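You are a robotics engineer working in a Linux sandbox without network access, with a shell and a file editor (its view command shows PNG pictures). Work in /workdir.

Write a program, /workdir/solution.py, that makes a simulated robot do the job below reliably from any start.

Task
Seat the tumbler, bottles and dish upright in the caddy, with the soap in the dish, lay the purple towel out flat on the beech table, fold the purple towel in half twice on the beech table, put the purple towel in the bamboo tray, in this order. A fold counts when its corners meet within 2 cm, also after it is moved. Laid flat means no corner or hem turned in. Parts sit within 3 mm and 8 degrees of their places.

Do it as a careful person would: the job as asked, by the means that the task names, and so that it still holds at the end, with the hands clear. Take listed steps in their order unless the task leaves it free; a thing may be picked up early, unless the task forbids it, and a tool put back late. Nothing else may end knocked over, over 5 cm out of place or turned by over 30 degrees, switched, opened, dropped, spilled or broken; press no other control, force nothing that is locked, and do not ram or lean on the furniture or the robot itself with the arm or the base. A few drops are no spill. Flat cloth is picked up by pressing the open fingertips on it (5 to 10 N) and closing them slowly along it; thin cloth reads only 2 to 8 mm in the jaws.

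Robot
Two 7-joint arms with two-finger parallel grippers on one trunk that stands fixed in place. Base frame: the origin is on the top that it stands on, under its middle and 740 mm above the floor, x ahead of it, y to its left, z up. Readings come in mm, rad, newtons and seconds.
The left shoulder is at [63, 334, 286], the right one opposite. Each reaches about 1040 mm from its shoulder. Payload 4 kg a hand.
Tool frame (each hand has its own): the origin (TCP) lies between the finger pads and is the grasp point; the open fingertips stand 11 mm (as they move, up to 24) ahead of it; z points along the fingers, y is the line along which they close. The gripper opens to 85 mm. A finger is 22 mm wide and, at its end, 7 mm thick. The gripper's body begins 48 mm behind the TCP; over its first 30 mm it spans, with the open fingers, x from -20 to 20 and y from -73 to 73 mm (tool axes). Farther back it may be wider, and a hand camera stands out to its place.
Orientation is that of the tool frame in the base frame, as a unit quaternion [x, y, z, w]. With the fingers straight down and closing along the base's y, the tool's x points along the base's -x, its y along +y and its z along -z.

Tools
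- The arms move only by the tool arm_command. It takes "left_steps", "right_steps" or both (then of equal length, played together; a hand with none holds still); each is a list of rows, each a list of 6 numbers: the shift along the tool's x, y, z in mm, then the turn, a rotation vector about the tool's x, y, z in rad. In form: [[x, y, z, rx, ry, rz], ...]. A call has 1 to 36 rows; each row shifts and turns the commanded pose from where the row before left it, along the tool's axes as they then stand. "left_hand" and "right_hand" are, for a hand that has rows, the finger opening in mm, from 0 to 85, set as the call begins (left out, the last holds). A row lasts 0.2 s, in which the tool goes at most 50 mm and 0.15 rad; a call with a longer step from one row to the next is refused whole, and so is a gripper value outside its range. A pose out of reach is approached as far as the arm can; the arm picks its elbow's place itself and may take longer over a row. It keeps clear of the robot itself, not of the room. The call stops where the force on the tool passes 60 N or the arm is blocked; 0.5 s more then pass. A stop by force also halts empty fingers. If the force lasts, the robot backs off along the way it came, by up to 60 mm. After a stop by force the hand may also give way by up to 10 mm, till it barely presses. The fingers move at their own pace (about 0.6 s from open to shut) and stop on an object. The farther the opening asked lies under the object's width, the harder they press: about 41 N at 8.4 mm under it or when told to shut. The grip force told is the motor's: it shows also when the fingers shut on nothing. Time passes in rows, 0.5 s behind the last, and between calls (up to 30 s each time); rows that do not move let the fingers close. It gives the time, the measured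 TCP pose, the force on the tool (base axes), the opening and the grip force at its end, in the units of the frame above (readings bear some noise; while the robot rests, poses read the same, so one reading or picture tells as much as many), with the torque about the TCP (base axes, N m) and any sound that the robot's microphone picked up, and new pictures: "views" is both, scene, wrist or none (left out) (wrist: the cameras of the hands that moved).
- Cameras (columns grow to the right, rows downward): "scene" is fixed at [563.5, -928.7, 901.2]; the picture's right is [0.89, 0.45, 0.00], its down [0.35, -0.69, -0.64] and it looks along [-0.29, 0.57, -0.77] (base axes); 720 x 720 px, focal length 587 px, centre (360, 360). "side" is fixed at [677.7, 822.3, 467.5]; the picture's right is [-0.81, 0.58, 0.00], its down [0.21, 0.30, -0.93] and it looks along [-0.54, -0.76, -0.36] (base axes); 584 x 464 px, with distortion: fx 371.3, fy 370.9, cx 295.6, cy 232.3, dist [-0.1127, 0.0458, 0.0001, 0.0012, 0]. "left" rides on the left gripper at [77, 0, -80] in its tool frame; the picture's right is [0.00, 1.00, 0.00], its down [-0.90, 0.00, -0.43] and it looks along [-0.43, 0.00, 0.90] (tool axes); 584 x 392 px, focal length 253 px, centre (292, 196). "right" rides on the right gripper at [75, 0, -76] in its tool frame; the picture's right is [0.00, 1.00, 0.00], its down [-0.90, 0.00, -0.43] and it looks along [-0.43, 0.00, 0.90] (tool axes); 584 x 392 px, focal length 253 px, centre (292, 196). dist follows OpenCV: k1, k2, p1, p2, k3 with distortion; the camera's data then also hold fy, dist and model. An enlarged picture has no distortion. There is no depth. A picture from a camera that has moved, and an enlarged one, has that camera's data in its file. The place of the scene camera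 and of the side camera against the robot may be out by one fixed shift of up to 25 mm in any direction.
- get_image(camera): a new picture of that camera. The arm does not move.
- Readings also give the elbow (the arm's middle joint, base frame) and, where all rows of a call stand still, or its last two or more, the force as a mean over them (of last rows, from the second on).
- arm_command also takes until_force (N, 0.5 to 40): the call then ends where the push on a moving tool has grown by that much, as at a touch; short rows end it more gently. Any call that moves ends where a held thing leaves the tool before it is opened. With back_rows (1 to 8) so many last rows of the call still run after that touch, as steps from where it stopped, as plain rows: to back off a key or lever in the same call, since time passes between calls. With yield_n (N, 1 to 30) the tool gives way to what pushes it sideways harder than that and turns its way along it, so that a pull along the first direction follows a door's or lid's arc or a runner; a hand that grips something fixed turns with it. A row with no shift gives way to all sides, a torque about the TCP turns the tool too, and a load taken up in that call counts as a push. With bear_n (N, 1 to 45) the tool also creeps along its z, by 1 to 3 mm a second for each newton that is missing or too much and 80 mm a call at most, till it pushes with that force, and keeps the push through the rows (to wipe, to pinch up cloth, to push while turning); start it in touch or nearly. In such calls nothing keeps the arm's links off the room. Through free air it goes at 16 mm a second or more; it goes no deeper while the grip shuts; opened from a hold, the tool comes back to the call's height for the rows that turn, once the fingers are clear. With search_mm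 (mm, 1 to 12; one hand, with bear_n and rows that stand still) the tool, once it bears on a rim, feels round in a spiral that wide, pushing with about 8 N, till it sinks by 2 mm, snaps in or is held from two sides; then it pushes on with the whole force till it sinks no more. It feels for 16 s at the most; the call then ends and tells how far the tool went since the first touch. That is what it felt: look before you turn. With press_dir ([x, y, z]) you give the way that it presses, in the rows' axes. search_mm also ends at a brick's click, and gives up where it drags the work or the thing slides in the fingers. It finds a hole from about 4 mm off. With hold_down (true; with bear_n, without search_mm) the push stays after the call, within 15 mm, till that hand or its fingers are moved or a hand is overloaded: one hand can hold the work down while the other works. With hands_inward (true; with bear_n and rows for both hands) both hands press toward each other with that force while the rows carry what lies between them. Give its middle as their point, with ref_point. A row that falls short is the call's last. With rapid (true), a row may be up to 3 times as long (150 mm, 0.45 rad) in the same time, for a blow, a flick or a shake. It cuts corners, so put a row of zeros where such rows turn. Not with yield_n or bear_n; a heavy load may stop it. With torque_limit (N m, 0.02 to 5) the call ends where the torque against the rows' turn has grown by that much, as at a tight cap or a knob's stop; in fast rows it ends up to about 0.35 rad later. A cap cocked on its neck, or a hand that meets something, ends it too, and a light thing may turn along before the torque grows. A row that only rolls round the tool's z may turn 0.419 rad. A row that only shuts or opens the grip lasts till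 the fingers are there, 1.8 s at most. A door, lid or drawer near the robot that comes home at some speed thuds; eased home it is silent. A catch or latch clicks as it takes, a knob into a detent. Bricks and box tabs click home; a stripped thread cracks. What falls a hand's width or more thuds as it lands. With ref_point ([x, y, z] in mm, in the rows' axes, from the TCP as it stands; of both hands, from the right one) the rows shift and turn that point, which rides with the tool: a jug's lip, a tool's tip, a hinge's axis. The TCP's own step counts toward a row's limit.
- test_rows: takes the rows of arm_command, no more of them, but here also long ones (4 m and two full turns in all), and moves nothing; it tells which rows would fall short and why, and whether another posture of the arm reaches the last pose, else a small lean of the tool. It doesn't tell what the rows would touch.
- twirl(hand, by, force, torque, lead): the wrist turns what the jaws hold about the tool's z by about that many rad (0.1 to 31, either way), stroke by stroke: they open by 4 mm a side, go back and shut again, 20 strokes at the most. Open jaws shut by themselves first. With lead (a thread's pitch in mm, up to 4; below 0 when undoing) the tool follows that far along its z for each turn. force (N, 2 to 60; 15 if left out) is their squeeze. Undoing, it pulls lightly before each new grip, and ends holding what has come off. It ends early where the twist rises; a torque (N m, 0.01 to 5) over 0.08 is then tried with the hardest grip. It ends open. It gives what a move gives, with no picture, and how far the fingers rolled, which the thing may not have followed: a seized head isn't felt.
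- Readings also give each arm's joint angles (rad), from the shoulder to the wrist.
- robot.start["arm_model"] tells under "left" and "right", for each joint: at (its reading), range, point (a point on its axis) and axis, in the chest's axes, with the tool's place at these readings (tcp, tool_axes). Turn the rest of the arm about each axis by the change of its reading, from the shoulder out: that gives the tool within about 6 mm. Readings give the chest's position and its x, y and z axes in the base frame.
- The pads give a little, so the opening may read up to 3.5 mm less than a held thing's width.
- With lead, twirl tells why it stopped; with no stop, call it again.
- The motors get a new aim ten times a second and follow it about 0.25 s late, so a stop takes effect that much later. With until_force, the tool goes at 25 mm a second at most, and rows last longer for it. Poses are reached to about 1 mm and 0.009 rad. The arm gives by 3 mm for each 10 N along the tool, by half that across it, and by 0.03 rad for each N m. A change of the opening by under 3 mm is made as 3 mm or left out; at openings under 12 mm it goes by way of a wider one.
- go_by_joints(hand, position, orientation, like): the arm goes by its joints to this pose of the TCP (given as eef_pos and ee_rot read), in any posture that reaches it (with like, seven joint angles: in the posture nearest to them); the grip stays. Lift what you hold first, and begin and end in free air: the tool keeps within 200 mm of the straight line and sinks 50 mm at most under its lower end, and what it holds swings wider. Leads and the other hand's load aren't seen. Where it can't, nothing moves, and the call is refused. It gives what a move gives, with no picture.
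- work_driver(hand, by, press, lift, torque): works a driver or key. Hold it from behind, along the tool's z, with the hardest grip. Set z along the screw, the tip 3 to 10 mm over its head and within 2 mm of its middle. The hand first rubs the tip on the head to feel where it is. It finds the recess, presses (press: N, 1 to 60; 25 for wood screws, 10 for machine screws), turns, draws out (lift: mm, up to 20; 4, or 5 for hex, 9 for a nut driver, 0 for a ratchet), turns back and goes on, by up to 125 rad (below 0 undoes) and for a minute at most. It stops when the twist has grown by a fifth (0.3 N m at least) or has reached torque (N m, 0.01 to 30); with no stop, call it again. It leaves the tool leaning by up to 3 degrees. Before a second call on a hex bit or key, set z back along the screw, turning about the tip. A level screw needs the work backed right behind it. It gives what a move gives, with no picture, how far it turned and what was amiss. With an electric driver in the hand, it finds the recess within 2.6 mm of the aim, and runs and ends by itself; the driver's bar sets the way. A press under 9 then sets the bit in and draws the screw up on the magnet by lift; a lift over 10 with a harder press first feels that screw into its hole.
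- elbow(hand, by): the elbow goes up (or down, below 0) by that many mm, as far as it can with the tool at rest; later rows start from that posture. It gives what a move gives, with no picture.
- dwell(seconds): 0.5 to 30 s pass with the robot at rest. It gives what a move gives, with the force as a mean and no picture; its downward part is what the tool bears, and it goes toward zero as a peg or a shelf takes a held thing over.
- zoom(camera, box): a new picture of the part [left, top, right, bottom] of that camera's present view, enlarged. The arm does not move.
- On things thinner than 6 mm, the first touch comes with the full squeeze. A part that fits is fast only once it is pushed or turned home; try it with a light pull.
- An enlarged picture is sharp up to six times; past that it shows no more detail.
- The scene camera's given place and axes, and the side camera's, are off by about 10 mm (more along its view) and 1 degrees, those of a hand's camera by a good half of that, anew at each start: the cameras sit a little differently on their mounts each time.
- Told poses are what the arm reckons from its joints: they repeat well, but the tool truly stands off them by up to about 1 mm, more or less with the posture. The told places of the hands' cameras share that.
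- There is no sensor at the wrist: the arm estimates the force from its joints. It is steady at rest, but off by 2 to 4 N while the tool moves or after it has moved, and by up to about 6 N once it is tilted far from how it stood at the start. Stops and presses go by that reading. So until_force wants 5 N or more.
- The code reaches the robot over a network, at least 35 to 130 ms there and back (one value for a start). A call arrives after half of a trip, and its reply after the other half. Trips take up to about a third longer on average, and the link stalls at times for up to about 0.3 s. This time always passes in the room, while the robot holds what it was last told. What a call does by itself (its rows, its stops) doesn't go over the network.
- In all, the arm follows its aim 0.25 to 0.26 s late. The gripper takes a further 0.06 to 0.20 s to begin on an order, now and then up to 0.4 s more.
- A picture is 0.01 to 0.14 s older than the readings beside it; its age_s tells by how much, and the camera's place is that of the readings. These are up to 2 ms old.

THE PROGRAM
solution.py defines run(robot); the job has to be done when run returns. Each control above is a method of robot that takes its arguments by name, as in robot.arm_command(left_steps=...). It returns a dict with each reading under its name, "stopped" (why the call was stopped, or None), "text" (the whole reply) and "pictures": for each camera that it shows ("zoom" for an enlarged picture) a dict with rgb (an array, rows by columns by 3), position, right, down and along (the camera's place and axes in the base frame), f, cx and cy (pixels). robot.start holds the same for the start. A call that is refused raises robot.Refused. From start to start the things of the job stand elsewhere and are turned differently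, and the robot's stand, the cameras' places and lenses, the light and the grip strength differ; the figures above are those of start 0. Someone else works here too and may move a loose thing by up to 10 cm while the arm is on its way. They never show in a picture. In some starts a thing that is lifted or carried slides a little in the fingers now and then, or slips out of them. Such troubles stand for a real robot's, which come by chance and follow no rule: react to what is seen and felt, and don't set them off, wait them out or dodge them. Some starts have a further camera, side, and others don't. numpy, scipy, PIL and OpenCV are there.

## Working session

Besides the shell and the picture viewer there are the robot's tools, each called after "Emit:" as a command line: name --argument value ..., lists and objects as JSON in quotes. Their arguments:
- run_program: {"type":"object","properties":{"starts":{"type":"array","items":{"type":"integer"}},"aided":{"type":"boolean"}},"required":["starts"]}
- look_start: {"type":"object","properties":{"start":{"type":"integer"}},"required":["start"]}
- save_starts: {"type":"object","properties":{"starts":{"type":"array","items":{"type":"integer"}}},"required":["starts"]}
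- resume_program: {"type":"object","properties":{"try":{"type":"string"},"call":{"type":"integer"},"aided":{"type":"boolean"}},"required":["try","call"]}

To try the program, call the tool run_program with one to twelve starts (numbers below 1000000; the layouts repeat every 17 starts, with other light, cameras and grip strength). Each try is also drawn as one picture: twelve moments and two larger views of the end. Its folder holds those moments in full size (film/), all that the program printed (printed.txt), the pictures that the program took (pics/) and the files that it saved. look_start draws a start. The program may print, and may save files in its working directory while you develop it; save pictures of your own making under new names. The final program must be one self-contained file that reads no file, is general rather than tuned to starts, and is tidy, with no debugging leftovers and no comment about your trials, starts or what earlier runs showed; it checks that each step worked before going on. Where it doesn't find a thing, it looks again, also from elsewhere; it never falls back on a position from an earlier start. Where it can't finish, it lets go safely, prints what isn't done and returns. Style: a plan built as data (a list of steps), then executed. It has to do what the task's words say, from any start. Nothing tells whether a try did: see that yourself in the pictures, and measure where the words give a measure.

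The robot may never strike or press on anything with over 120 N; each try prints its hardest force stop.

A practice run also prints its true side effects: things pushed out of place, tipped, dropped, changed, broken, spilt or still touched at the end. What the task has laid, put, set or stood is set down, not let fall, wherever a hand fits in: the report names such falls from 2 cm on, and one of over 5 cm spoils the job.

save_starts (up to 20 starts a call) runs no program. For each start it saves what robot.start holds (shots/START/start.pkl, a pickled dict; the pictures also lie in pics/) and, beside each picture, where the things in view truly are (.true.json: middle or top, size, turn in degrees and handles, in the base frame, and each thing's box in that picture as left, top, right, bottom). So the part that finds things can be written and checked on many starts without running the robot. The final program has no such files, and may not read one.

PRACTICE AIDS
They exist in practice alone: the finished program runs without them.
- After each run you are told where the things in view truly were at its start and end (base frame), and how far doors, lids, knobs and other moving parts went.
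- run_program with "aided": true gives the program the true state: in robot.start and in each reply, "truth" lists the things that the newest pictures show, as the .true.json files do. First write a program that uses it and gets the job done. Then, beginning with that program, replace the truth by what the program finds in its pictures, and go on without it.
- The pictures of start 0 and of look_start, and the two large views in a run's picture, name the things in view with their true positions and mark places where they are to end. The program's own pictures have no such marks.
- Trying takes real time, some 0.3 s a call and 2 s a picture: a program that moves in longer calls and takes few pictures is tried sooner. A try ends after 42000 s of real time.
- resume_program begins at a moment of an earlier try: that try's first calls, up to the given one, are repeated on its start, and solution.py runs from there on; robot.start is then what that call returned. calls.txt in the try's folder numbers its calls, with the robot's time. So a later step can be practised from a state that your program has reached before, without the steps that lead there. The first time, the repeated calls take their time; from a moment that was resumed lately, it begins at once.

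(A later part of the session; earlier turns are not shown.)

View /tmp/m0.png

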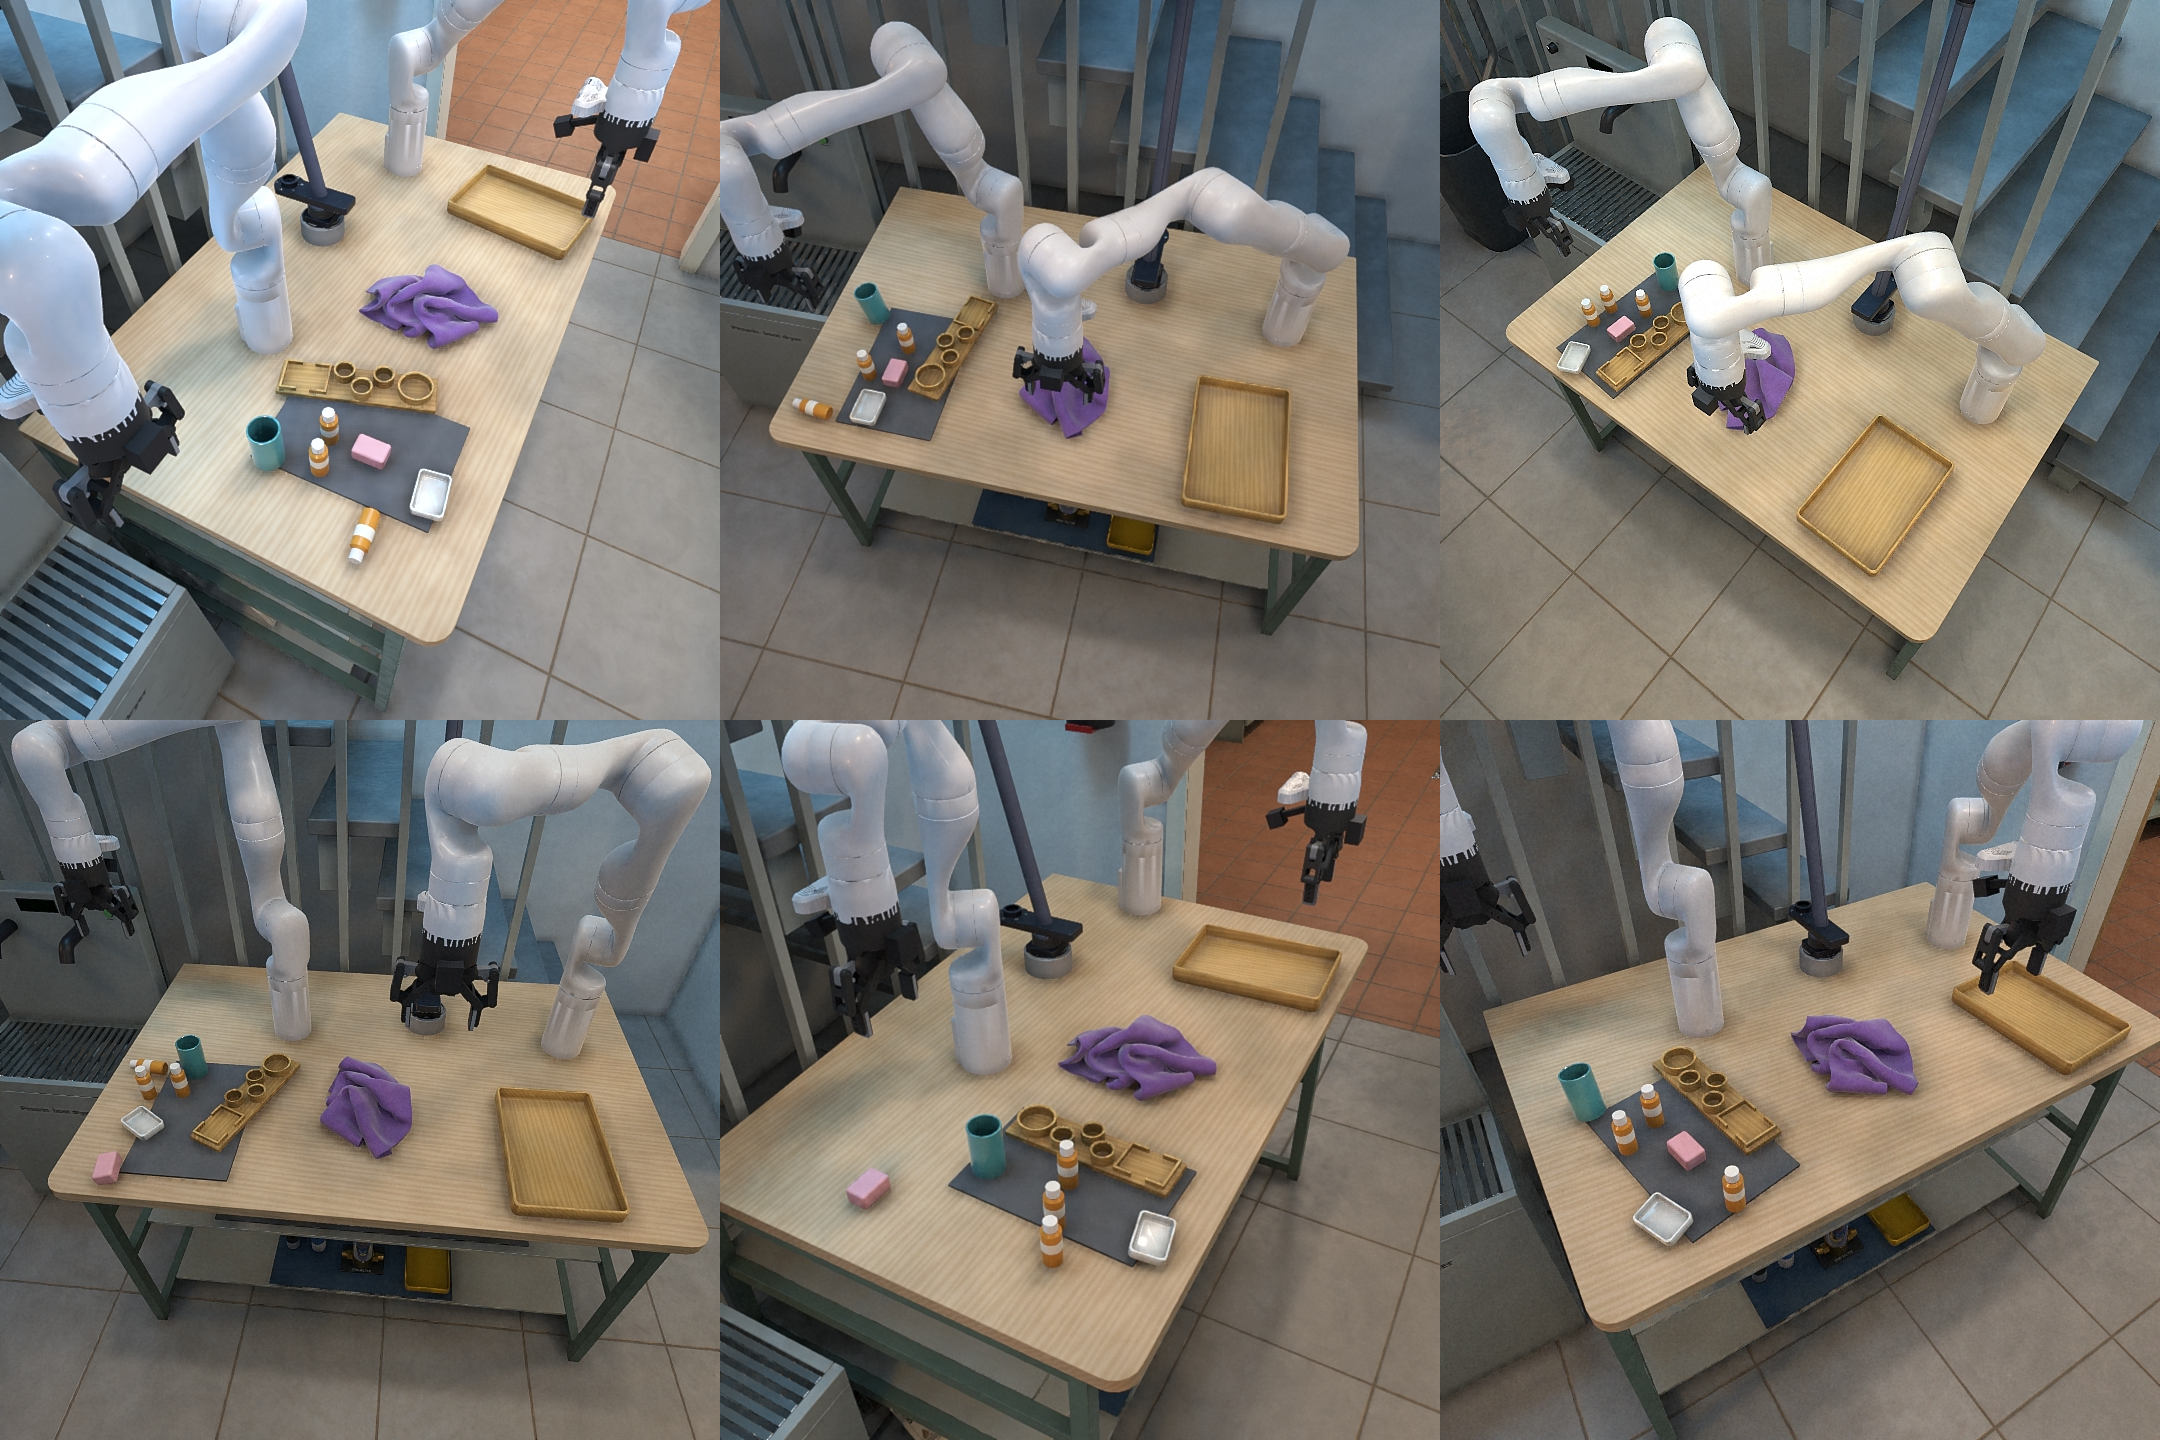

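View /tmp/m6.png

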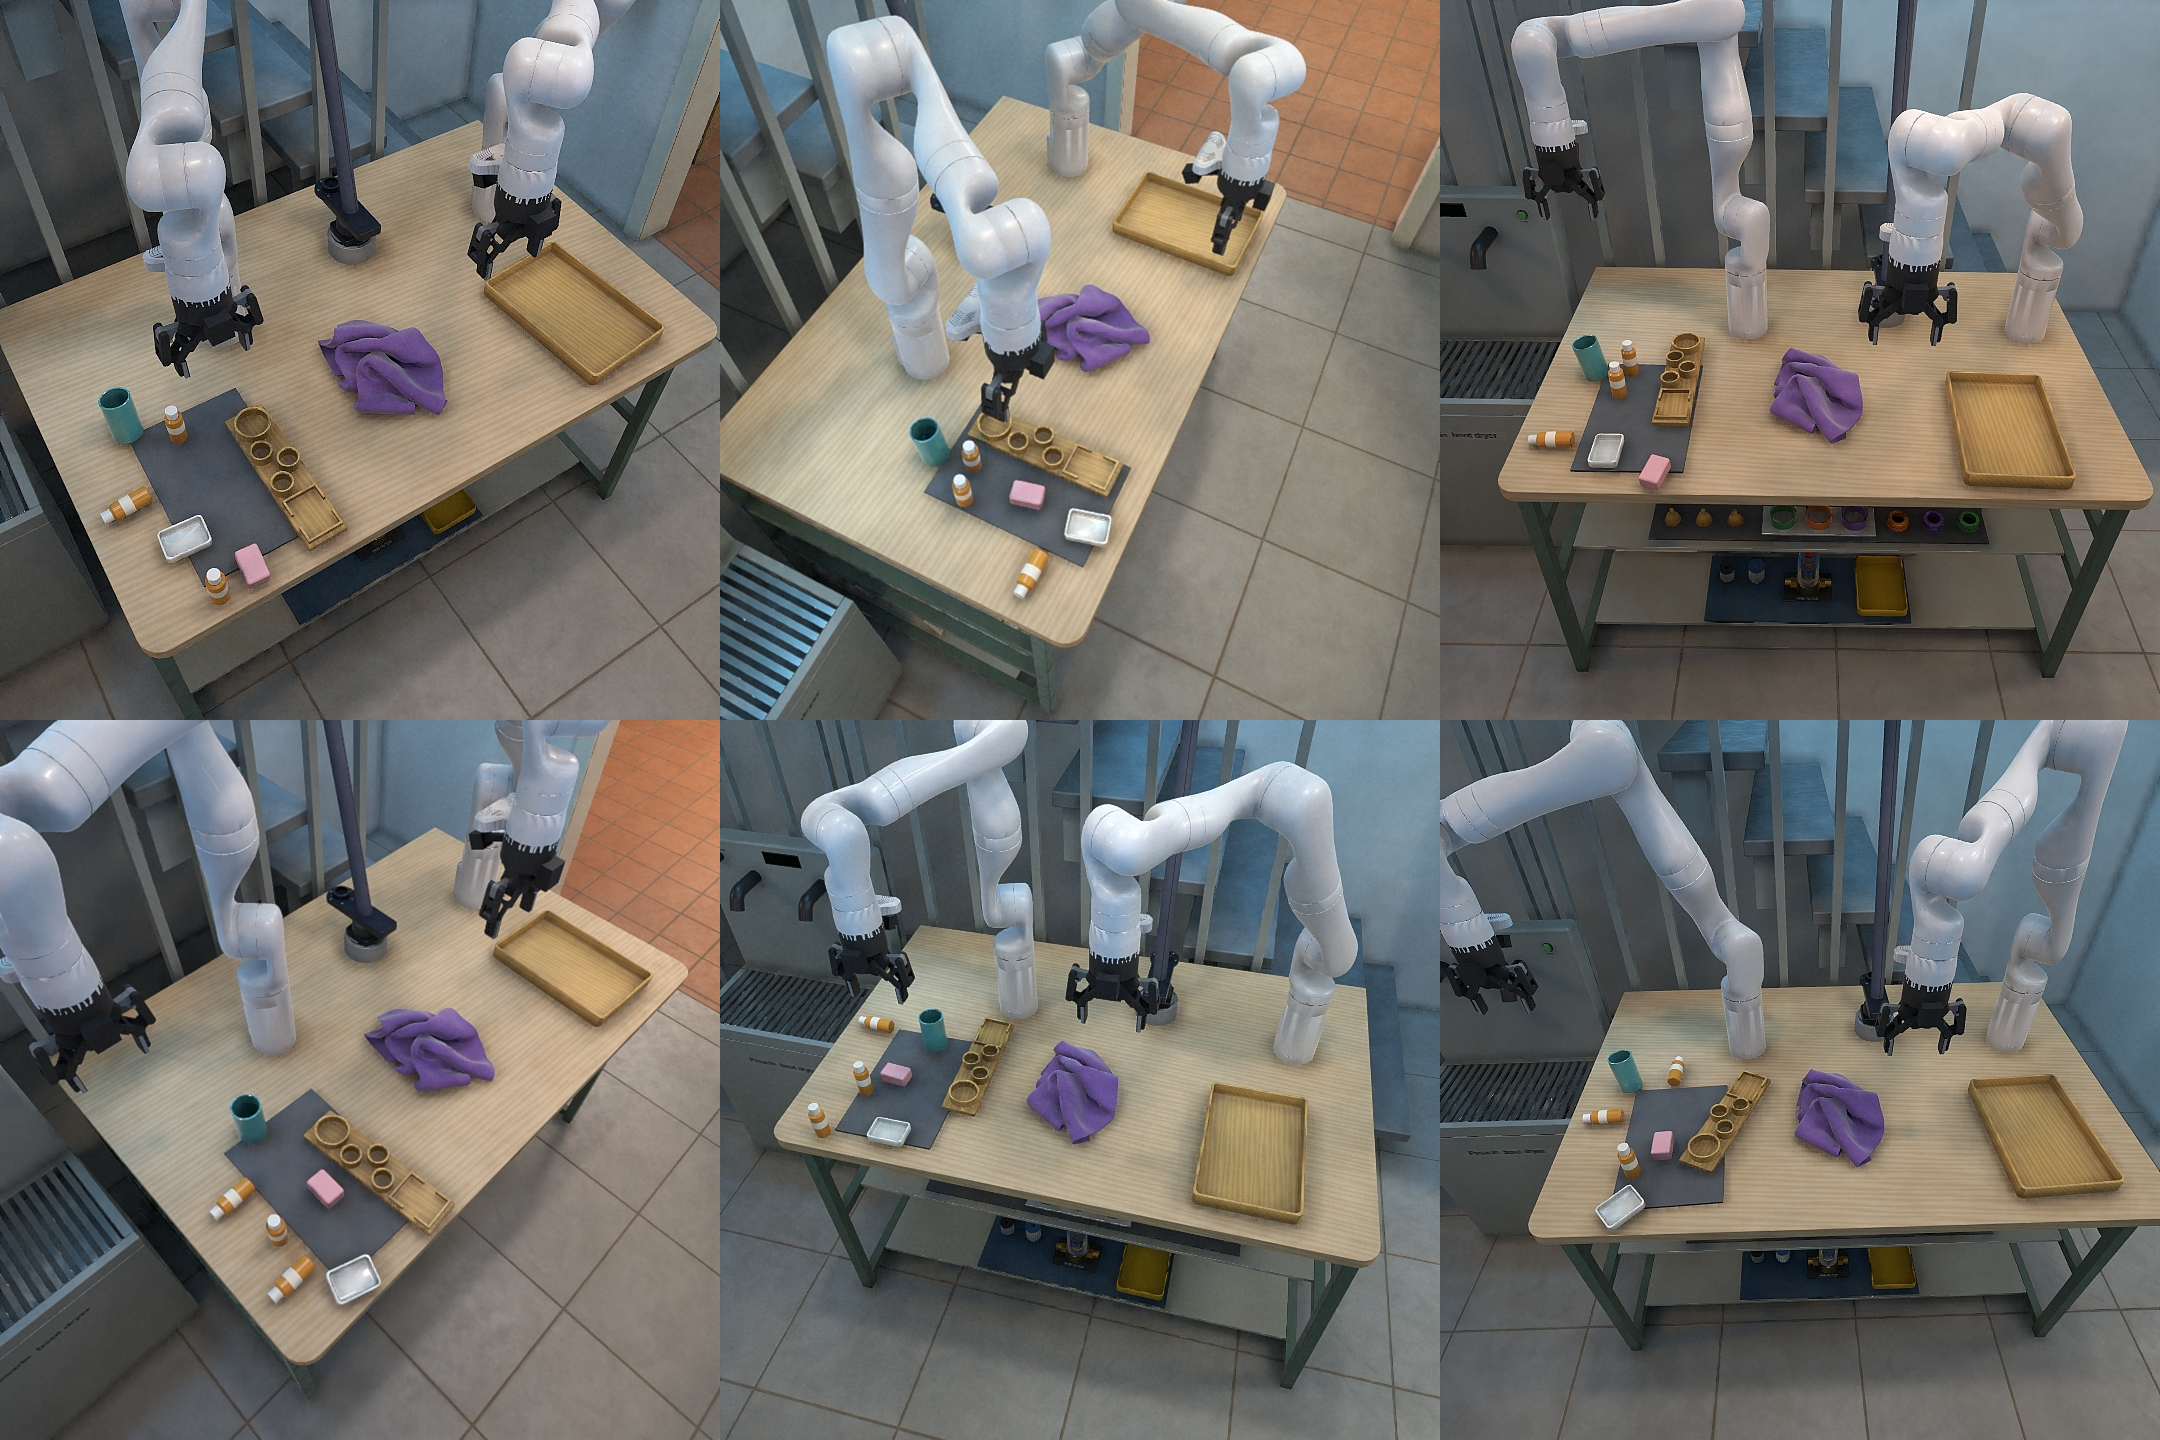

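View /tmp/m12.png

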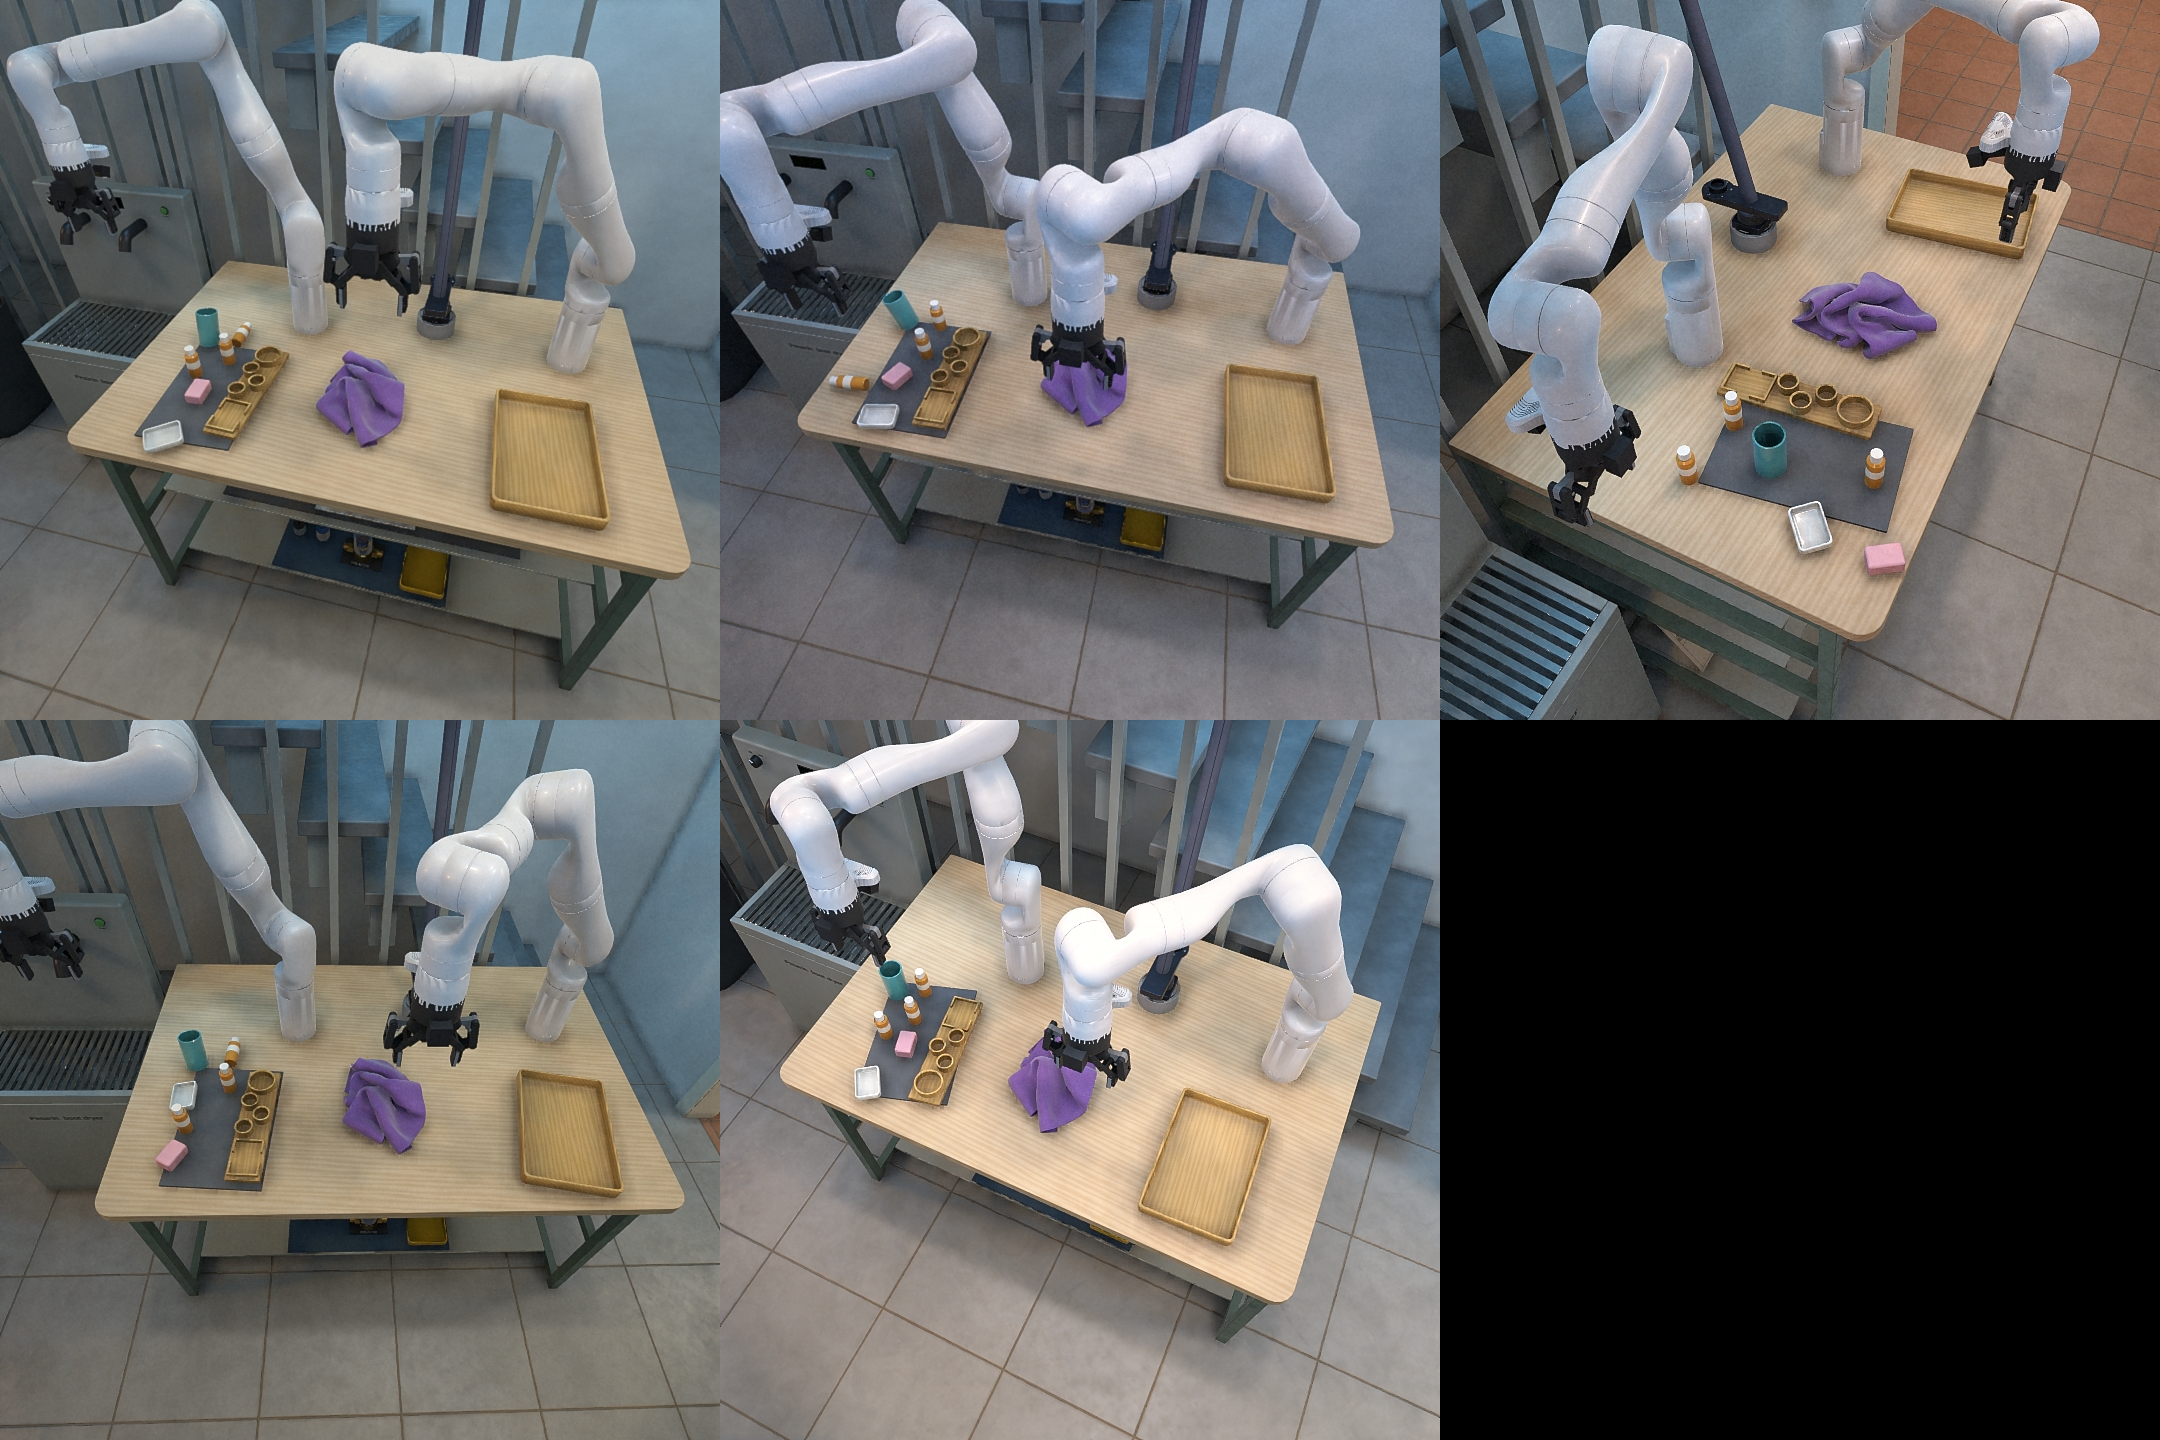

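```bash
cd /workdir; python3 -c "
import json,pickle,glob
for i in range(17):
    s=pickle.load(open(f'shots/{i}/start.pkl','rb'))
    print('==',i,s['left_eef_pos'],s['right_eef_pos'],s['chest position'],s['arm_model']['left']['point'][0],s['pictures']['scene']['position'],s['pictures']['scene']['f'],s['pictures']['left']['f'],s['pictures']['left']['rgb'].shape,list(s['pictures']))
    for t in json.load(open(f'shots/{i}/pics/000_scene.true.json'))['things']:
        print('  ',t['name'],t.get('centre',t.get('top')),t.get('size'),t.get('yaw'),t.get('tilt'),t.get('lies_open',''))
"
```

```text
== 0 [542.1, -36.6, 302.0] [220.5, -776.9, 308.6] [-0.1, -0.0, 285.8] [60.0, 330.0, -128.3] [ 563.5 -928.7  901.2] 587.4 252.9 (392, 584, 3) ['scene', 'right', 'left', 'side']
   bamboo caddy [273.0, -367.0, 22.0] [74.0, 290.0, 32.0] -72.0 0 
   teal tumbler [206.0, -563.0, 50.0] [54.0, 54.0, 88.0] -65.0 0 
   travel bottle [280.0, -485.0, 47.0] [30.0, 30.0, 82.0] 92.0 0 
   travel bottle [292.0, -544.0, 47.0] [30.0, 30.0, 82.0] 147.0 0 
   travel bottle [409.0, -617.0, 15.0] [30.0, 30.0, 82.0] -173.0 90 
   china soap dish [474.0, -509.0, 15.0] [54.0, 76.0, 18.0] 9.0 0 
   pink guest soap [357.0, -483.0, 20.0] [38.0, 58.0, 28.0] 92.0 0 
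   purple towel [302.0, -131.0, 22.0] None None None 0.25
   beech table [180.0, -105.0, 0.0] [1190.0, 780.0] 90.0 None 
   towel tray [390.0, 270.0, 6.0] [188.0, 288.0] 80.0 None 
== 1 [537.0, -82.3, 314.6] [446.0, -606.0, 311.0] [0.2, 0.1, 285.8] [60.0, 330.0, -128.3] [1155.8   74.2 1293. ] 716.6 252.9 (392, 584, 3) ['scene', 'right', 'left', 'side']
   bamboo caddy [273.0, -390.0, 22.0] [74.0, 290.0, 32.0] -100.0 0 
   teal tumbler [225.0, -599.0, 47.0] [54.0, 54.0, 88.0] 7.0 8 
   travel bottle [302.0, -490.0, 47.0] [30.0, 30.0, 82.0] 90.0 0 
   travel bottle [388.0, -548.0, 47.0] [30.0, 30.0, 82.0] 101.0 0 
   travel bottle [498.0, -631.0, 15.0] [30.0, 30.0, 82.0] -6.0 90 
   china soap dish [471.0, -516.0, 15.0] [54.0, 76.0, 18.0] 90.0 0 
   pink guest soap [379.0, -491.0, 20.0] [38.0, 58.0, 28.0] 90.0 0 
   purple towel [302.0, -131.0, 22.0] None None None 0.25
   beech table [180.0, -105.0, 0.0] [1190.0, 780.0] 90.0 None 
   towel tray [395.0, 253.0, 6.0] [188.0, 288.0] 91.0 None 
   grey parts board [354.0, -470.0, 3.0] [210.0, 320.0, 6.0] 90.0 0 
== 2 [543.1, 27.3, 344.6] [451.7, -525.0, 328.2] [-0.1, -0.1, 285.9] [60.0, 330.0, -128.3] [ 899.7  465.7 1370.6] 685.7 252.9 (392, 584, 3) ['scene', 'right', 'left', 'side']
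   bamboo caddy [384.0, -378.0, 22.0] [74.0, 290.0, 32.0] 85.0 0 
   teal tumbler [220.0, -476.0, 50.0] [54.0, 54.0, 88.0] 62.0 0 
   travel bottle [325.0, -457.0, 47.0] [30.0, 30.0, 82.0] 85.0 0 
   travel bottle [421.0, -540.0, 47.0] [30.0, 30.0, 82.0] -1.0 0 
   travel bottle [367.0, -536.0, 47.0] [30.0, 30.0, 82.0] -9.0 0 
   china soap dish [525.0, -496.0, 15.0] [54.0, 76.0, 18.0] 113.0 0 
   pink guest soap [402.0, -464.0, 20.0] [38.0, 58.0, 28.0] 85.0 0 
   purple towel [302.0, -131.0, 22.0] None None None 0.25
   beech table [180.0, -105.0, 0.0] [1190.0, 780.0] 90.0 None 
   towel tray [380.0, 256.0, 6.0] [188.0, 288.0] 88.0 None 
   grey parts board [378.0, -442.0, 3.0] [210.0, 320.0, 6.0] 85.0 0 
   bamboo tray [380.0, 256.0, 18.0] [200.0, 300.0, 35.0] 88.0 0 
== 3 [459.8, -9.4, 359.0] [169.8, -662.2, 310.8] [0.0, 0.1, 285.7] [60.0, 330.0, -128.3] [1094.6  -73.4  844.1] 523.0 252.9 (392, 584, 3) ['scene', 'right', 'left', 'side']
   bamboo caddy [319.0, -377.0, 22.0] [74.0, 290.0, 32.0] 66.0 0 
   teal tumbler [243.0, -520.0, 50.0] [54.0, 54.0, 88.0] 90.0 0 
   travel bottle [244.0, -629.0, 15.0] [30.0, 30.0, 82.0] 175.0 90 
   travel bottle [322.0, -598.0, 41.0] [30.0, 30.0, 82.0] 22.0 0 
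   travel bottle [313.0, -526.0, 47.0] [30.0, 30.0, 82.0] -18.0 0 
   china soap dish [413.0, -574.0, 15.0] [54.0, 76.0, 18.0] 148.0 0 
   pink guest soap [529.0, -596.0, 16.0] [38.0, 58.0, 28.0] -77.0 9 
   purple towel [302.0, -131.0, 22.0] None None None 0.25
   beech table [180.0, -105.0, 0.0] [1190.0, 780.0] 90.0 None 
   towel tray [399.0, 254.0, 6.0] [188.0, 288.0] 91.0 None 
   boot dryer key [-136.0, -840.0, 190.0] None None None 
   grey parts board [368.0, -474.0, 3.0] [210.0, 320.0, 6.0] 90.0 0 
   bamboo tray [399.0, 254.0, 18.0] [200.0, 300.0, 35.0] 91.0 0 
== 4 [542.8, -36.8, 313.7] [168.4, -662.9, 345.3] [0.1, -0.2, 285.8] [60.0, 330.0, -128.3] [  828.9 -1326.9   938. ] 854.9 252.9 (392, 584, 3) ['scene', 'right', 'left', 'side']
   bamboo caddy [351.0, -465.0, 22.0] [74.0, 290.0, 32.0] 88.0 0 
   teal tumbler [221.0, -568.0, 50.0] [54.0, 54.0, 88.0] 88.0 0 
   travel bottle [398.0, -678.0, 41.0] [30.0, 30.0, 82.0] -75.0 0 
   travel bottle [373.0, -626.0, 47.0] [30.0, 30.0, 82.0] 178.0 0 
   travel bottle [349.0, -544.0, 47.0] [30.0, 30.0, 82.0] 53.0 0 
   china soap dish [510.0, -590.0, 14.0] [54.0, 76.0, 18.0] 12.0 9 
   pink guest soap [87.0, -694.0, 14.0] [38.0, 58.0, 28.0] -4.0 0 
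   purple towel [302.0, -231.0, 22.0] None None None 0.25
   beech table [180.0, -205.0, 0.0] [1190.0, 780.0] 90.0 None 
   towel tray [400.0, 165.0, 6.0] [188.0, 288.0] 92.0 None 
   bamboo tray [400.0, 165.0, 18.0] [200.0, 300.0, 35.0] 92.0 0 
   grey parts board [348.0, -529.0, 3.0] [210.0, 320.0, 6.0] 88.0 0 
   boot dryer key [-136.0, -940.0, 190.0] None None None 
== 5 [542.1, -37.0, 291.1] [183.2, -657.5, 329.0] [0.1, 0.0, 285.9] [60.0, 330.0, -128.3] [ 984.6 -644.9  774.3] 591.6 252.9 (392, 584, 3) ['scene', 'right', 'left', 'side']
   bamboo caddy [277.0, -403.0, 22.0] [74.0, 290.0, 32.0] 101.0 0 
   teal tumbler [189.0, -601.0, 48.0] [54.0, 54.0, 88.0] -87.0 10 
   travel bottle [277.0, -512.0, 47.0] [30.0, 30.0, 82.0] 110.0 0 
   travel bottle [311.0, -570.0, 47.0] [30.0, 30.0, 82.0] 101.0 0 
   travel bottle [498.0, -469.0, 47.0] [30.0, 30.0, 82.0] -6.0 0 
   china soap dish [471.0, -573.0, 14.0] [54.0, 76.0, 18.0] -66.0 8 
   pink guest soap [374.0, -494.0, 20.0] [38.0, 58.0, 28.0] 101.0 0 
   purple towel [302.0, -131.0, 22.0] None None None 0.25
   beech table [180.0, -105.0, 0.0] [1190.0, 780.0] 90.0 None 
   towel tray [402.0, 273.0, 6.0] [188.0, 288.0] 94.0 None 
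   grey parts board [345.0, -480.0, 3.0] [210.0, 320.0, 6.0] 101.0 0 
   bamboo tray [402.0, 273.0, 18.0] [200.0, 300.0, 35.0] 94.0 0 
== 6 [459.9, -8.4, 359.2] [375.2, -453.1, 336.3] [0.2, -0.1, 285.8] [60.0, 330.0, -128.3] [1075.3 -663.1 1238.7] 831.6 252.9 (392, 584, 3) ['scene', 'right', 'left', 'side']
   bamboo caddy [411.0, -389.0, 22.0] [74.0, 290.0, 32.0] 91.0 0 
   teal tumbler [184.0, -579.0, 48.0] [54.0, 54.0, 88.0] -52.0 11 
   travel bottle [248.0, -508.0, 47.0] [30.0, 30.0, 82.0] -4.0 0 
   travel bottle [331.0, -638.0, 15.0] [30.0, 30.0, 82.0] 4.0 90 
   travel bottle [545.0, -574.0, 41.0] [30.0, 30.0, 82.0] 168.0 0 
   china soap dish [436.0, -581.0, 15.0] [54.0, 76.0, 18.0] 175.0 0 
   pink guest soap [534.0, -511.0, 18.0] [38.0, 58.0, 28.0] -95.0 9 
   purple towel [302.0, -131.0, 22.0] None None None 0.25
   beech table [180.0, -105.0, 0.0] [1190.0, 780.0] 90.0 None 
   towel tray [388.0, 266.0, 6.0] [188.0, 288.0] 96.0 None 
   grey parts board [361.0, -482.0, 3.0] [210.0, 320.0, 6.0] 89.0 0 
== 7 [542.7, -31.3, 319.0] [379.7, -498.6, 353.8] [0.1, 0.1, 285.8] [60.0, 330.0, -128.3] [ 697.8 -991.5 1291.4] 754.3 252.9 (392, 584, 3) ['scene', 'right', 'left', 'side']
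   bamboo caddy [370.0, -411.0, 22.0] [74.0, 290.0, 32.0] 90.0 0 
   teal tumbler [185.0, -505.0, 47.0] [54.0, 54.0, 88.0] 109.0 8 
   travel bottle [266.0, -497.0, 47.0] [30.0, 30.0, 82.0] -24.0 0 
   travel bottle [285.0, -561.0, 47.0] [30.0, 30.0, 82.0] -46.0 0 
   travel bottle [456.0, -633.0, 15.0] [30.0, 30.0, 82.0] -1.0 90 
   china soap dish [509.0, -516.0, 15.0] [54.0, 76.0, 18.0] 104.0 0 
   pink guest soap [386.0, -509.0, 20.0] [38.0, 58.0, 28.0] 103.0 0 
   purple towel [302.0, -131.0, 22.0] None None None 0.25
   towel tray [400.0, 259.0, 6.0] [188.0, 288.0] 89.0 None 
   grey parts board [370.0, -475.0, 3.0] [210.0, 320.0, 6.0] 90.0 0 
   bamboo tray [400.0, 259.0, 18.0] [200.0, 300.0, 35.0] 89.0 0 
== 8 [541.6, -43.4, 328.6] [168.5, -663.4, 347.5] [0.1, 0.0, 285.8] [60.0, 330.0, -128.3] [1424.9 -207.6  982.5] 702.2 252.9 (392, 584, 3) ['scene', 'right', 'left', 'side']
   bamboo caddy [265.0, -462.0, 22.0] [74.0, 290.0, 32.0] 90.0 0 
   teal tumbler [246.0, -652.0, 47.0] [54.0, 54.0, 88.0] 8.0 9 
   travel bottle [242.0, -571.0, 47.0] [30.0, 30.0, 82.0] -114.0 0 
   travel bottle [459.0, -683.0, 15.0] [30.0, 30.0, 82.0] -176.0 90 
   travel bottle [316.0, -582.0, 47.0] [30.0, 30.0, 82.0] -23.0 0 
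   china soap dish [488.0, -570.0, 15.0] [54.0, 76.0, 18.0] 90.0 0 
   pink guest soap [544.0, -469.0, 18.0] [38.0, 58.0, 28.0] 73.0 9 
   purple towel [302.0, -181.0, 22.0] None None None 0.25
   beech table [180.0, -155.0, 0.0] [1190.0, 780.0] 90.0 None 
   towel tray [407.0, 202.0, 6.0] [188.0, 288.0] 88.0 None 
   boot dryer key [-136.0, -890.0, 190.0] None None None 
   grey parts board [370.0, -525.0, 3.0] [210.0, 320.0, 6.0] 90.0 0 
   bamboo tray [407.0, 202.0, 18.0] [200.0, 300.0, 35.0] 88.0 0 
== 9 [372.6, -54.1, 343.8] [182.8, -658.2, 336.8] [-0.0, -0.1, 285.8] [60.0, 330.0, -128.3] [ 730.6 -739.2  970.3] 580.4 252.9 (392, 584, 3) ['scene', 'right', 'left', 'side']
   bamboo caddy [427.0, -397.0, 22.0] [74.0, 290.0, 32.0] 95.0 0 
   teal tumbler [210.0, -505.0, 50.0] [54.0, 54.0, 88.0] 116.0 0 
   travel bottle [400.0, -600.0, 41.0] [30.0, 30.0, 82.0] 91.0 0 
   travel bottle [295.0, -616.0, 15.0] [30.0, 30.0, 82.0] -178.0 90 
   travel bottle [469.0, -631.0, 15.0] [30.0, 30.0, 82.0] 2.0 90 
   china soap dish [538.0, -561.0, 14.0] [54.0, 76.0, 18.0] 161.0 8 
   pink guest soap [395.0, -489.0, 20.0] [38.0, 58.0, 28.0] 89.0 0 
   purple towel [302.0, -131.0, 22.0] None None None 0.25
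   beech table [180.0, -105.0, 0.0] [1190.0, 780.0] 90.0 None 
   towel tray [378.0, 284.0, 6.0] [188.0, 288.0] 87.0 None 
   grey parts board [370.0, -469.0, 3.0] [210.0, 320.0, 6.0] 89.0 0 
== 10 [459.6, -21.4, 358.7] [434.4, -456.9, 311.9] [-0.1, 0.0, 285.8] [60.0, 330.0, -128.3] [1304.2  135.4 1116.8] 697.7 252.9 (392, 584, 3) ['scene', 'right', 'left', 'side']
   bamboo caddy [282.0, -350.0, 20.0] [74.0, 290.0, 32.0] -89.0 6 
   teal tumbler [242.0, -472.0, 50.0] [54.0, 54.0, 88.0] -117.0 0 
   travel bottle [540.0, -600.0, 41.0] [30.0, 30.0, 82.0] -131.0 0 
   travel bottle [214.0, -635.0, 15.0] [30.0, 30.0, 82.0] -3.0 90 
   travel bottle [415.0, -563.0, 47.0] [30.0, 30.0, 82.0] 178.0 0 
   china soap dish [516.0, -462.0, 15.0] [54.0, 76.0, 18.0] 0.0 0 
   pink guest soap [365.0, -514.0, 20.0] [38.0, 58.0, 28.0] 175.0 0 
   purple towel [302.0, -131.0, 22.0] None None None 0.25
   beech table [180.0, -105.0, 0.0] [1190.0, 780.0] 90.0 None 
   towel tray [385.0, 258.0, 6.0] [188.0, 288.0] 89.0 None 
   grey parts board [370.0, -475.0, 3.0] [210.0, 320.0, 6.0] 90.0 0 
== 11 [375.9, 2.0, 248.3] [223.3, -776.2, 252.8] [-0.0, 0.1, 285.8] [60.0, 330.0, -128.3] [1063.3 -203.6  836.6] 498.6 252.9 (392, 584, 3) ['scene', 'right', 'left', 'side']
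   bamboo caddy [311.0, -357.0, 22.0] [74.0, 290.0, 32.0] -113.0 3 
   teal tumbler [192.0, -599.0, 47.0] [54.0, 54.0, 88.0] 109.0 7 
   travel bottle [449.0, -536.0, 47.0] [30.0, 30.0, 82.0] 56.0 0 
   travel bottle [155.0, -495.0, 15.0] [30.0, 30.0, 82.0] 89.0 90 
   travel bottle [302.0, -631.0, 15.0] [30.0, 30.0, 82.0] 5.0 90 
   china soap dish [532.0, -539.0, 15.0] [54.0, 76.0, 18.0] -138.0 7 
   pink guest soap [392.0, -485.0, 20.0] [38.0, 58.0, 28.0] 93.0 0 
   purple towel [302.0, -131.0, 22.0] None None None 0.25
   towel tray [378.0, 291.0, 6.0] [188.0, 288.0] 93.0 None 
   boot dryer key [-136.0, -840.0, 190.0] None None None 
   bamboo tray [378.0, 291.0, 18.0] [200.0, 300.0, 35.0] 93.0 0 
   grey parts board [366.0, -467.0, 3.0] [210.0, 320.0, 6.0] 93.0 0 
   black seat seal [320.0, 80.0, -184.0] [22.0, 22.0, 10.0] 90.0 0 
   chrome shroud [245.0, 95.0, -170.0] [46.0, 46.0, 37.0] 90.0 0 
   chrome mixer body [259.0, -105.0, -161.0] [270.0, 99.0, 55.0] 90.0 0 
   red ceramic valve [320.0, 145.0, -166.0] [31.0, 27.0, 45.0] 90.0 0 
== 12 [453.5, -74.1, 358.3] [221.6, -766.7, 305.5] [0.0, 0.1, 285.6] [60.0, 330.0, -128.3] [1081.2   65.8  783.3] 496.2 252.9 (392, 584, 3) ['scene', 'right', 'left', 'side']
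   bamboo caddy [350.0, -380.0, 22.0] [74.0, 290.0, 32.0] 87.0 0 
   teal tumbler [196.0, -555.0, 48.0] [54.0, 54.0, 88.0] 6.0 13 
   travel bottle [264.0, -472.0, 47.0] [30.0, 30.0, 82.0] 180.0 0 
   travel bottle [161.0, -485.0, 15.0] [30.0, 30.0, 82.0] 92.0 90 
   travel bottle [327.0, -528.0, 47.0] [30.0, 30.0, 82.0] 143.0 0 
   china soap dish [528.0, -493.0, 15.0] [54.0, 76.0, 18.0] 34.0 8 
   pink guest soap [391.0, -486.0, 20.0] [38.0, 58.0, 28.0] 93.0 0 
   purple towel [302.0, -131.0, 22.0] None None None 0.25
   towel tray [383.0, 265.0, 6.0] [188.0, 288.0] 91.0 None 
   boot dryer key [-136.0, -840.0, 190.0] None None None 
   grey parts board [365.0, -467.0, 3.0] [210.0, 320.0, 6.0] 93.0 0 
== 13 [535.7, -89.7, 267.9] [488.4, -577.1, 286.8] [0.1, 0.1, 285.8] [60.0, 330.0, -128.3] [1048.4   34.6  893.8] 513.0 252.9 (392, 584, 3) ['scene', 'right', 'left', 'side']
   bamboo caddy [379.0, -420.0, 22.0] [74.0, 290.0, 32.0] 92.0 0 
   teal tumbler [237.0, -604.0, 48.0] [54.0, 54.0, 88.0] 167.0 14 
   travel bottle [330.0, -505.0, 47.0] [30.0, 30.0, 82.0] 92.0 0 
   travel bottle [233.0, -511.0, 47.0] [30.0, 30.0, 82.0] -107.0 0 
   travel bottle [451.0, -638.0, 15.0] [30.0, 30.0, 82.0] -175.0 90 
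   china soap dish [524.0, -527.0, 15.0] [54.0, 76.0, 18.0] 11.0 0 
   pink guest soap [415.0, -537.0, 20.0] [38.0, 58.0, 28.0] 69.0 0 
   purple towel [302.0, -131.0, 22.0] None None None 0.25
   beech table [180.0, -105.0, 0.0] [1190.0, 780.0] 90.0 None 
   towel tray [375.0, 288.0, 6.0] [188.0, 288.0] 91.0 None 
   grey parts board [381.0, -483.0, 3.0] [210.0, 320.0, 6.0] 92.0 0 
== 14 [540.0, -60.7, 284.7] [221.1, -777.6, 259.8] [-0.0, -0.0, 285.8] [60.0, 330.0, -128.3] [  688.3 -1150.5  1141.6] 795.7 252.9 (392, 584, 3) ['scene', 'right', 'left', 'side']
   bamboo caddy [290.0, -367.0, 22.0] [74.0, 290.0, 32.0] -85.0 0 
   teal tumbler [307.0, -508.0, 50.0] [54.0, 54.0, 88.0] -112.0 0 
   travel bottle [474.0, -462.0, 47.0] [30.0, 30.0, 82.0] -72.0 0 
   travel bottle [211.0, -461.0, 47.0] [30.0, 30.0, 82.0] -110.0 0 
   travel bottle [195.0, -587.0, 41.0] [30.0, 30.0, 82.0] 176.0 0 
   china soap dish [419.0, -588.0, 13.0] [54.0, 76.0, 18.0] 42.0 4 
   pink guest soap [544.0, -587.0, 14.0] [38.0, 58.0, 28.0] -56.0 0 
   purple towel [302.0, -131.0, 22.0] None None None 0.25
   beech table [180.0, -105.0, 0.0] [1190.0, 780.0] 90.0 None 
   towel tray [383.0, 262.0, 6.0] [188.0, 288.0] 96.0 None 
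   boot dryer key [-136.0, -840.0, 190.0] None None None 
   grey parts board [354.0, -460.0, 3.0] [210.0, 320.0, 6.0] 99.0 0 
== 15 [453.3, -76.9, 318.4] [212.5, -780.1, 299.9] [0.0, -0.1, 285.7] [60.0, 330.0, -128.3] [ 994.3 -224.   923.2] 482.3 252.9 (392, 584, 3) ['scene', 'right', 'left', 'side']
   bamboo caddy [369.0, -411.0, 22.0] [74.0, 290.0, 32.0] 86.0 0 
   teal tumbler [183.0, -573.0, 48.0] [54.0, 54.0, 88.0] -44.0 11 
   travel bottle [152.0, -488.0, 15.0] [30.0, 30.0, 82.0] -92.0 90 
   travel bottle [267.0, -480.0, 47.0] [30.0, 30.0, 82.0] 178.0 0 
   travel bottle [381.0, -561.0, 47.0] [30.0, 30.0, 82.0] 86.0 0 
   china soap dish [296.0, -581.0, 14.0] [54.0, 76.0, 18.0] -86.0 10 
   pink guest soap [455.0, -572.0, 20.0] [38.0, 58.0, 28.0] 62.0 0 
   purple towel [302.0, -131.0, 22.0] None None None 0.25
   beech table [180.0, -105.0, 0.0] [1190.0, 780.0] 90.0 None 
   towel tray [393.0, 283.0, 6.0] [188.0, 288.0] 79.0 None 
   boot dryer key [-136.0, -840.0, 190.0] None None None 
== 16 [459.8, 14.0, 359.1] [401.2, -481.9, 352.5] [-0.1, -0.1, 285.8] [60.0, 330.0, -128.3] [1015.8  245.  1372.7] 688.7 252.9 (392, 584, 3) ['scene', 'right', 'left', 'side']
   bamboo caddy [352.0, -383.0, 22.0] [74.0, 290.0, 32.0] -81.0 0 
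   teal tumbler [257.0, -577.0, 50.0] [54.0, 54.0, 88.0] 104.0 0 
   travel bottle [311.0, -494.0, 47.0] [30.0, 30.0, 82.0] 107.0 0 
   travel bottle [231.0, -516.0, 47.0] [30.0, 30.0, 82.0] -50.0 0 
   travel bottle [375.0, -534.0, 47.0] [30.0, 30.0, 82.0] 160.0 0 
   china soap dish [507.0, -496.0, 15.0] [54.0, 76.0, 18.0] 126.0 0 
   pink guest soap [385.0, -471.0, 20.0] [38.0, 58.0, 28.0] 107.0 0 
   purple towel [302.0, -131.0, 22.0] None None None 0.25
   beech table [180.0, -105.0, 0.0] [1190.0, 780.0] 90.0 None 
   towel tray [371.0, 255.0, 6.0] [188.0, 288.0] 92.0 None 
   grey parts board [355.0, -460.0, 3.0] [210.0, 320.0, 6.0] 107.0 0 
   bamboo tray [371.0, 255.0, 18.0] [200.0, 300.0, 35.0] 92.0 0 
```

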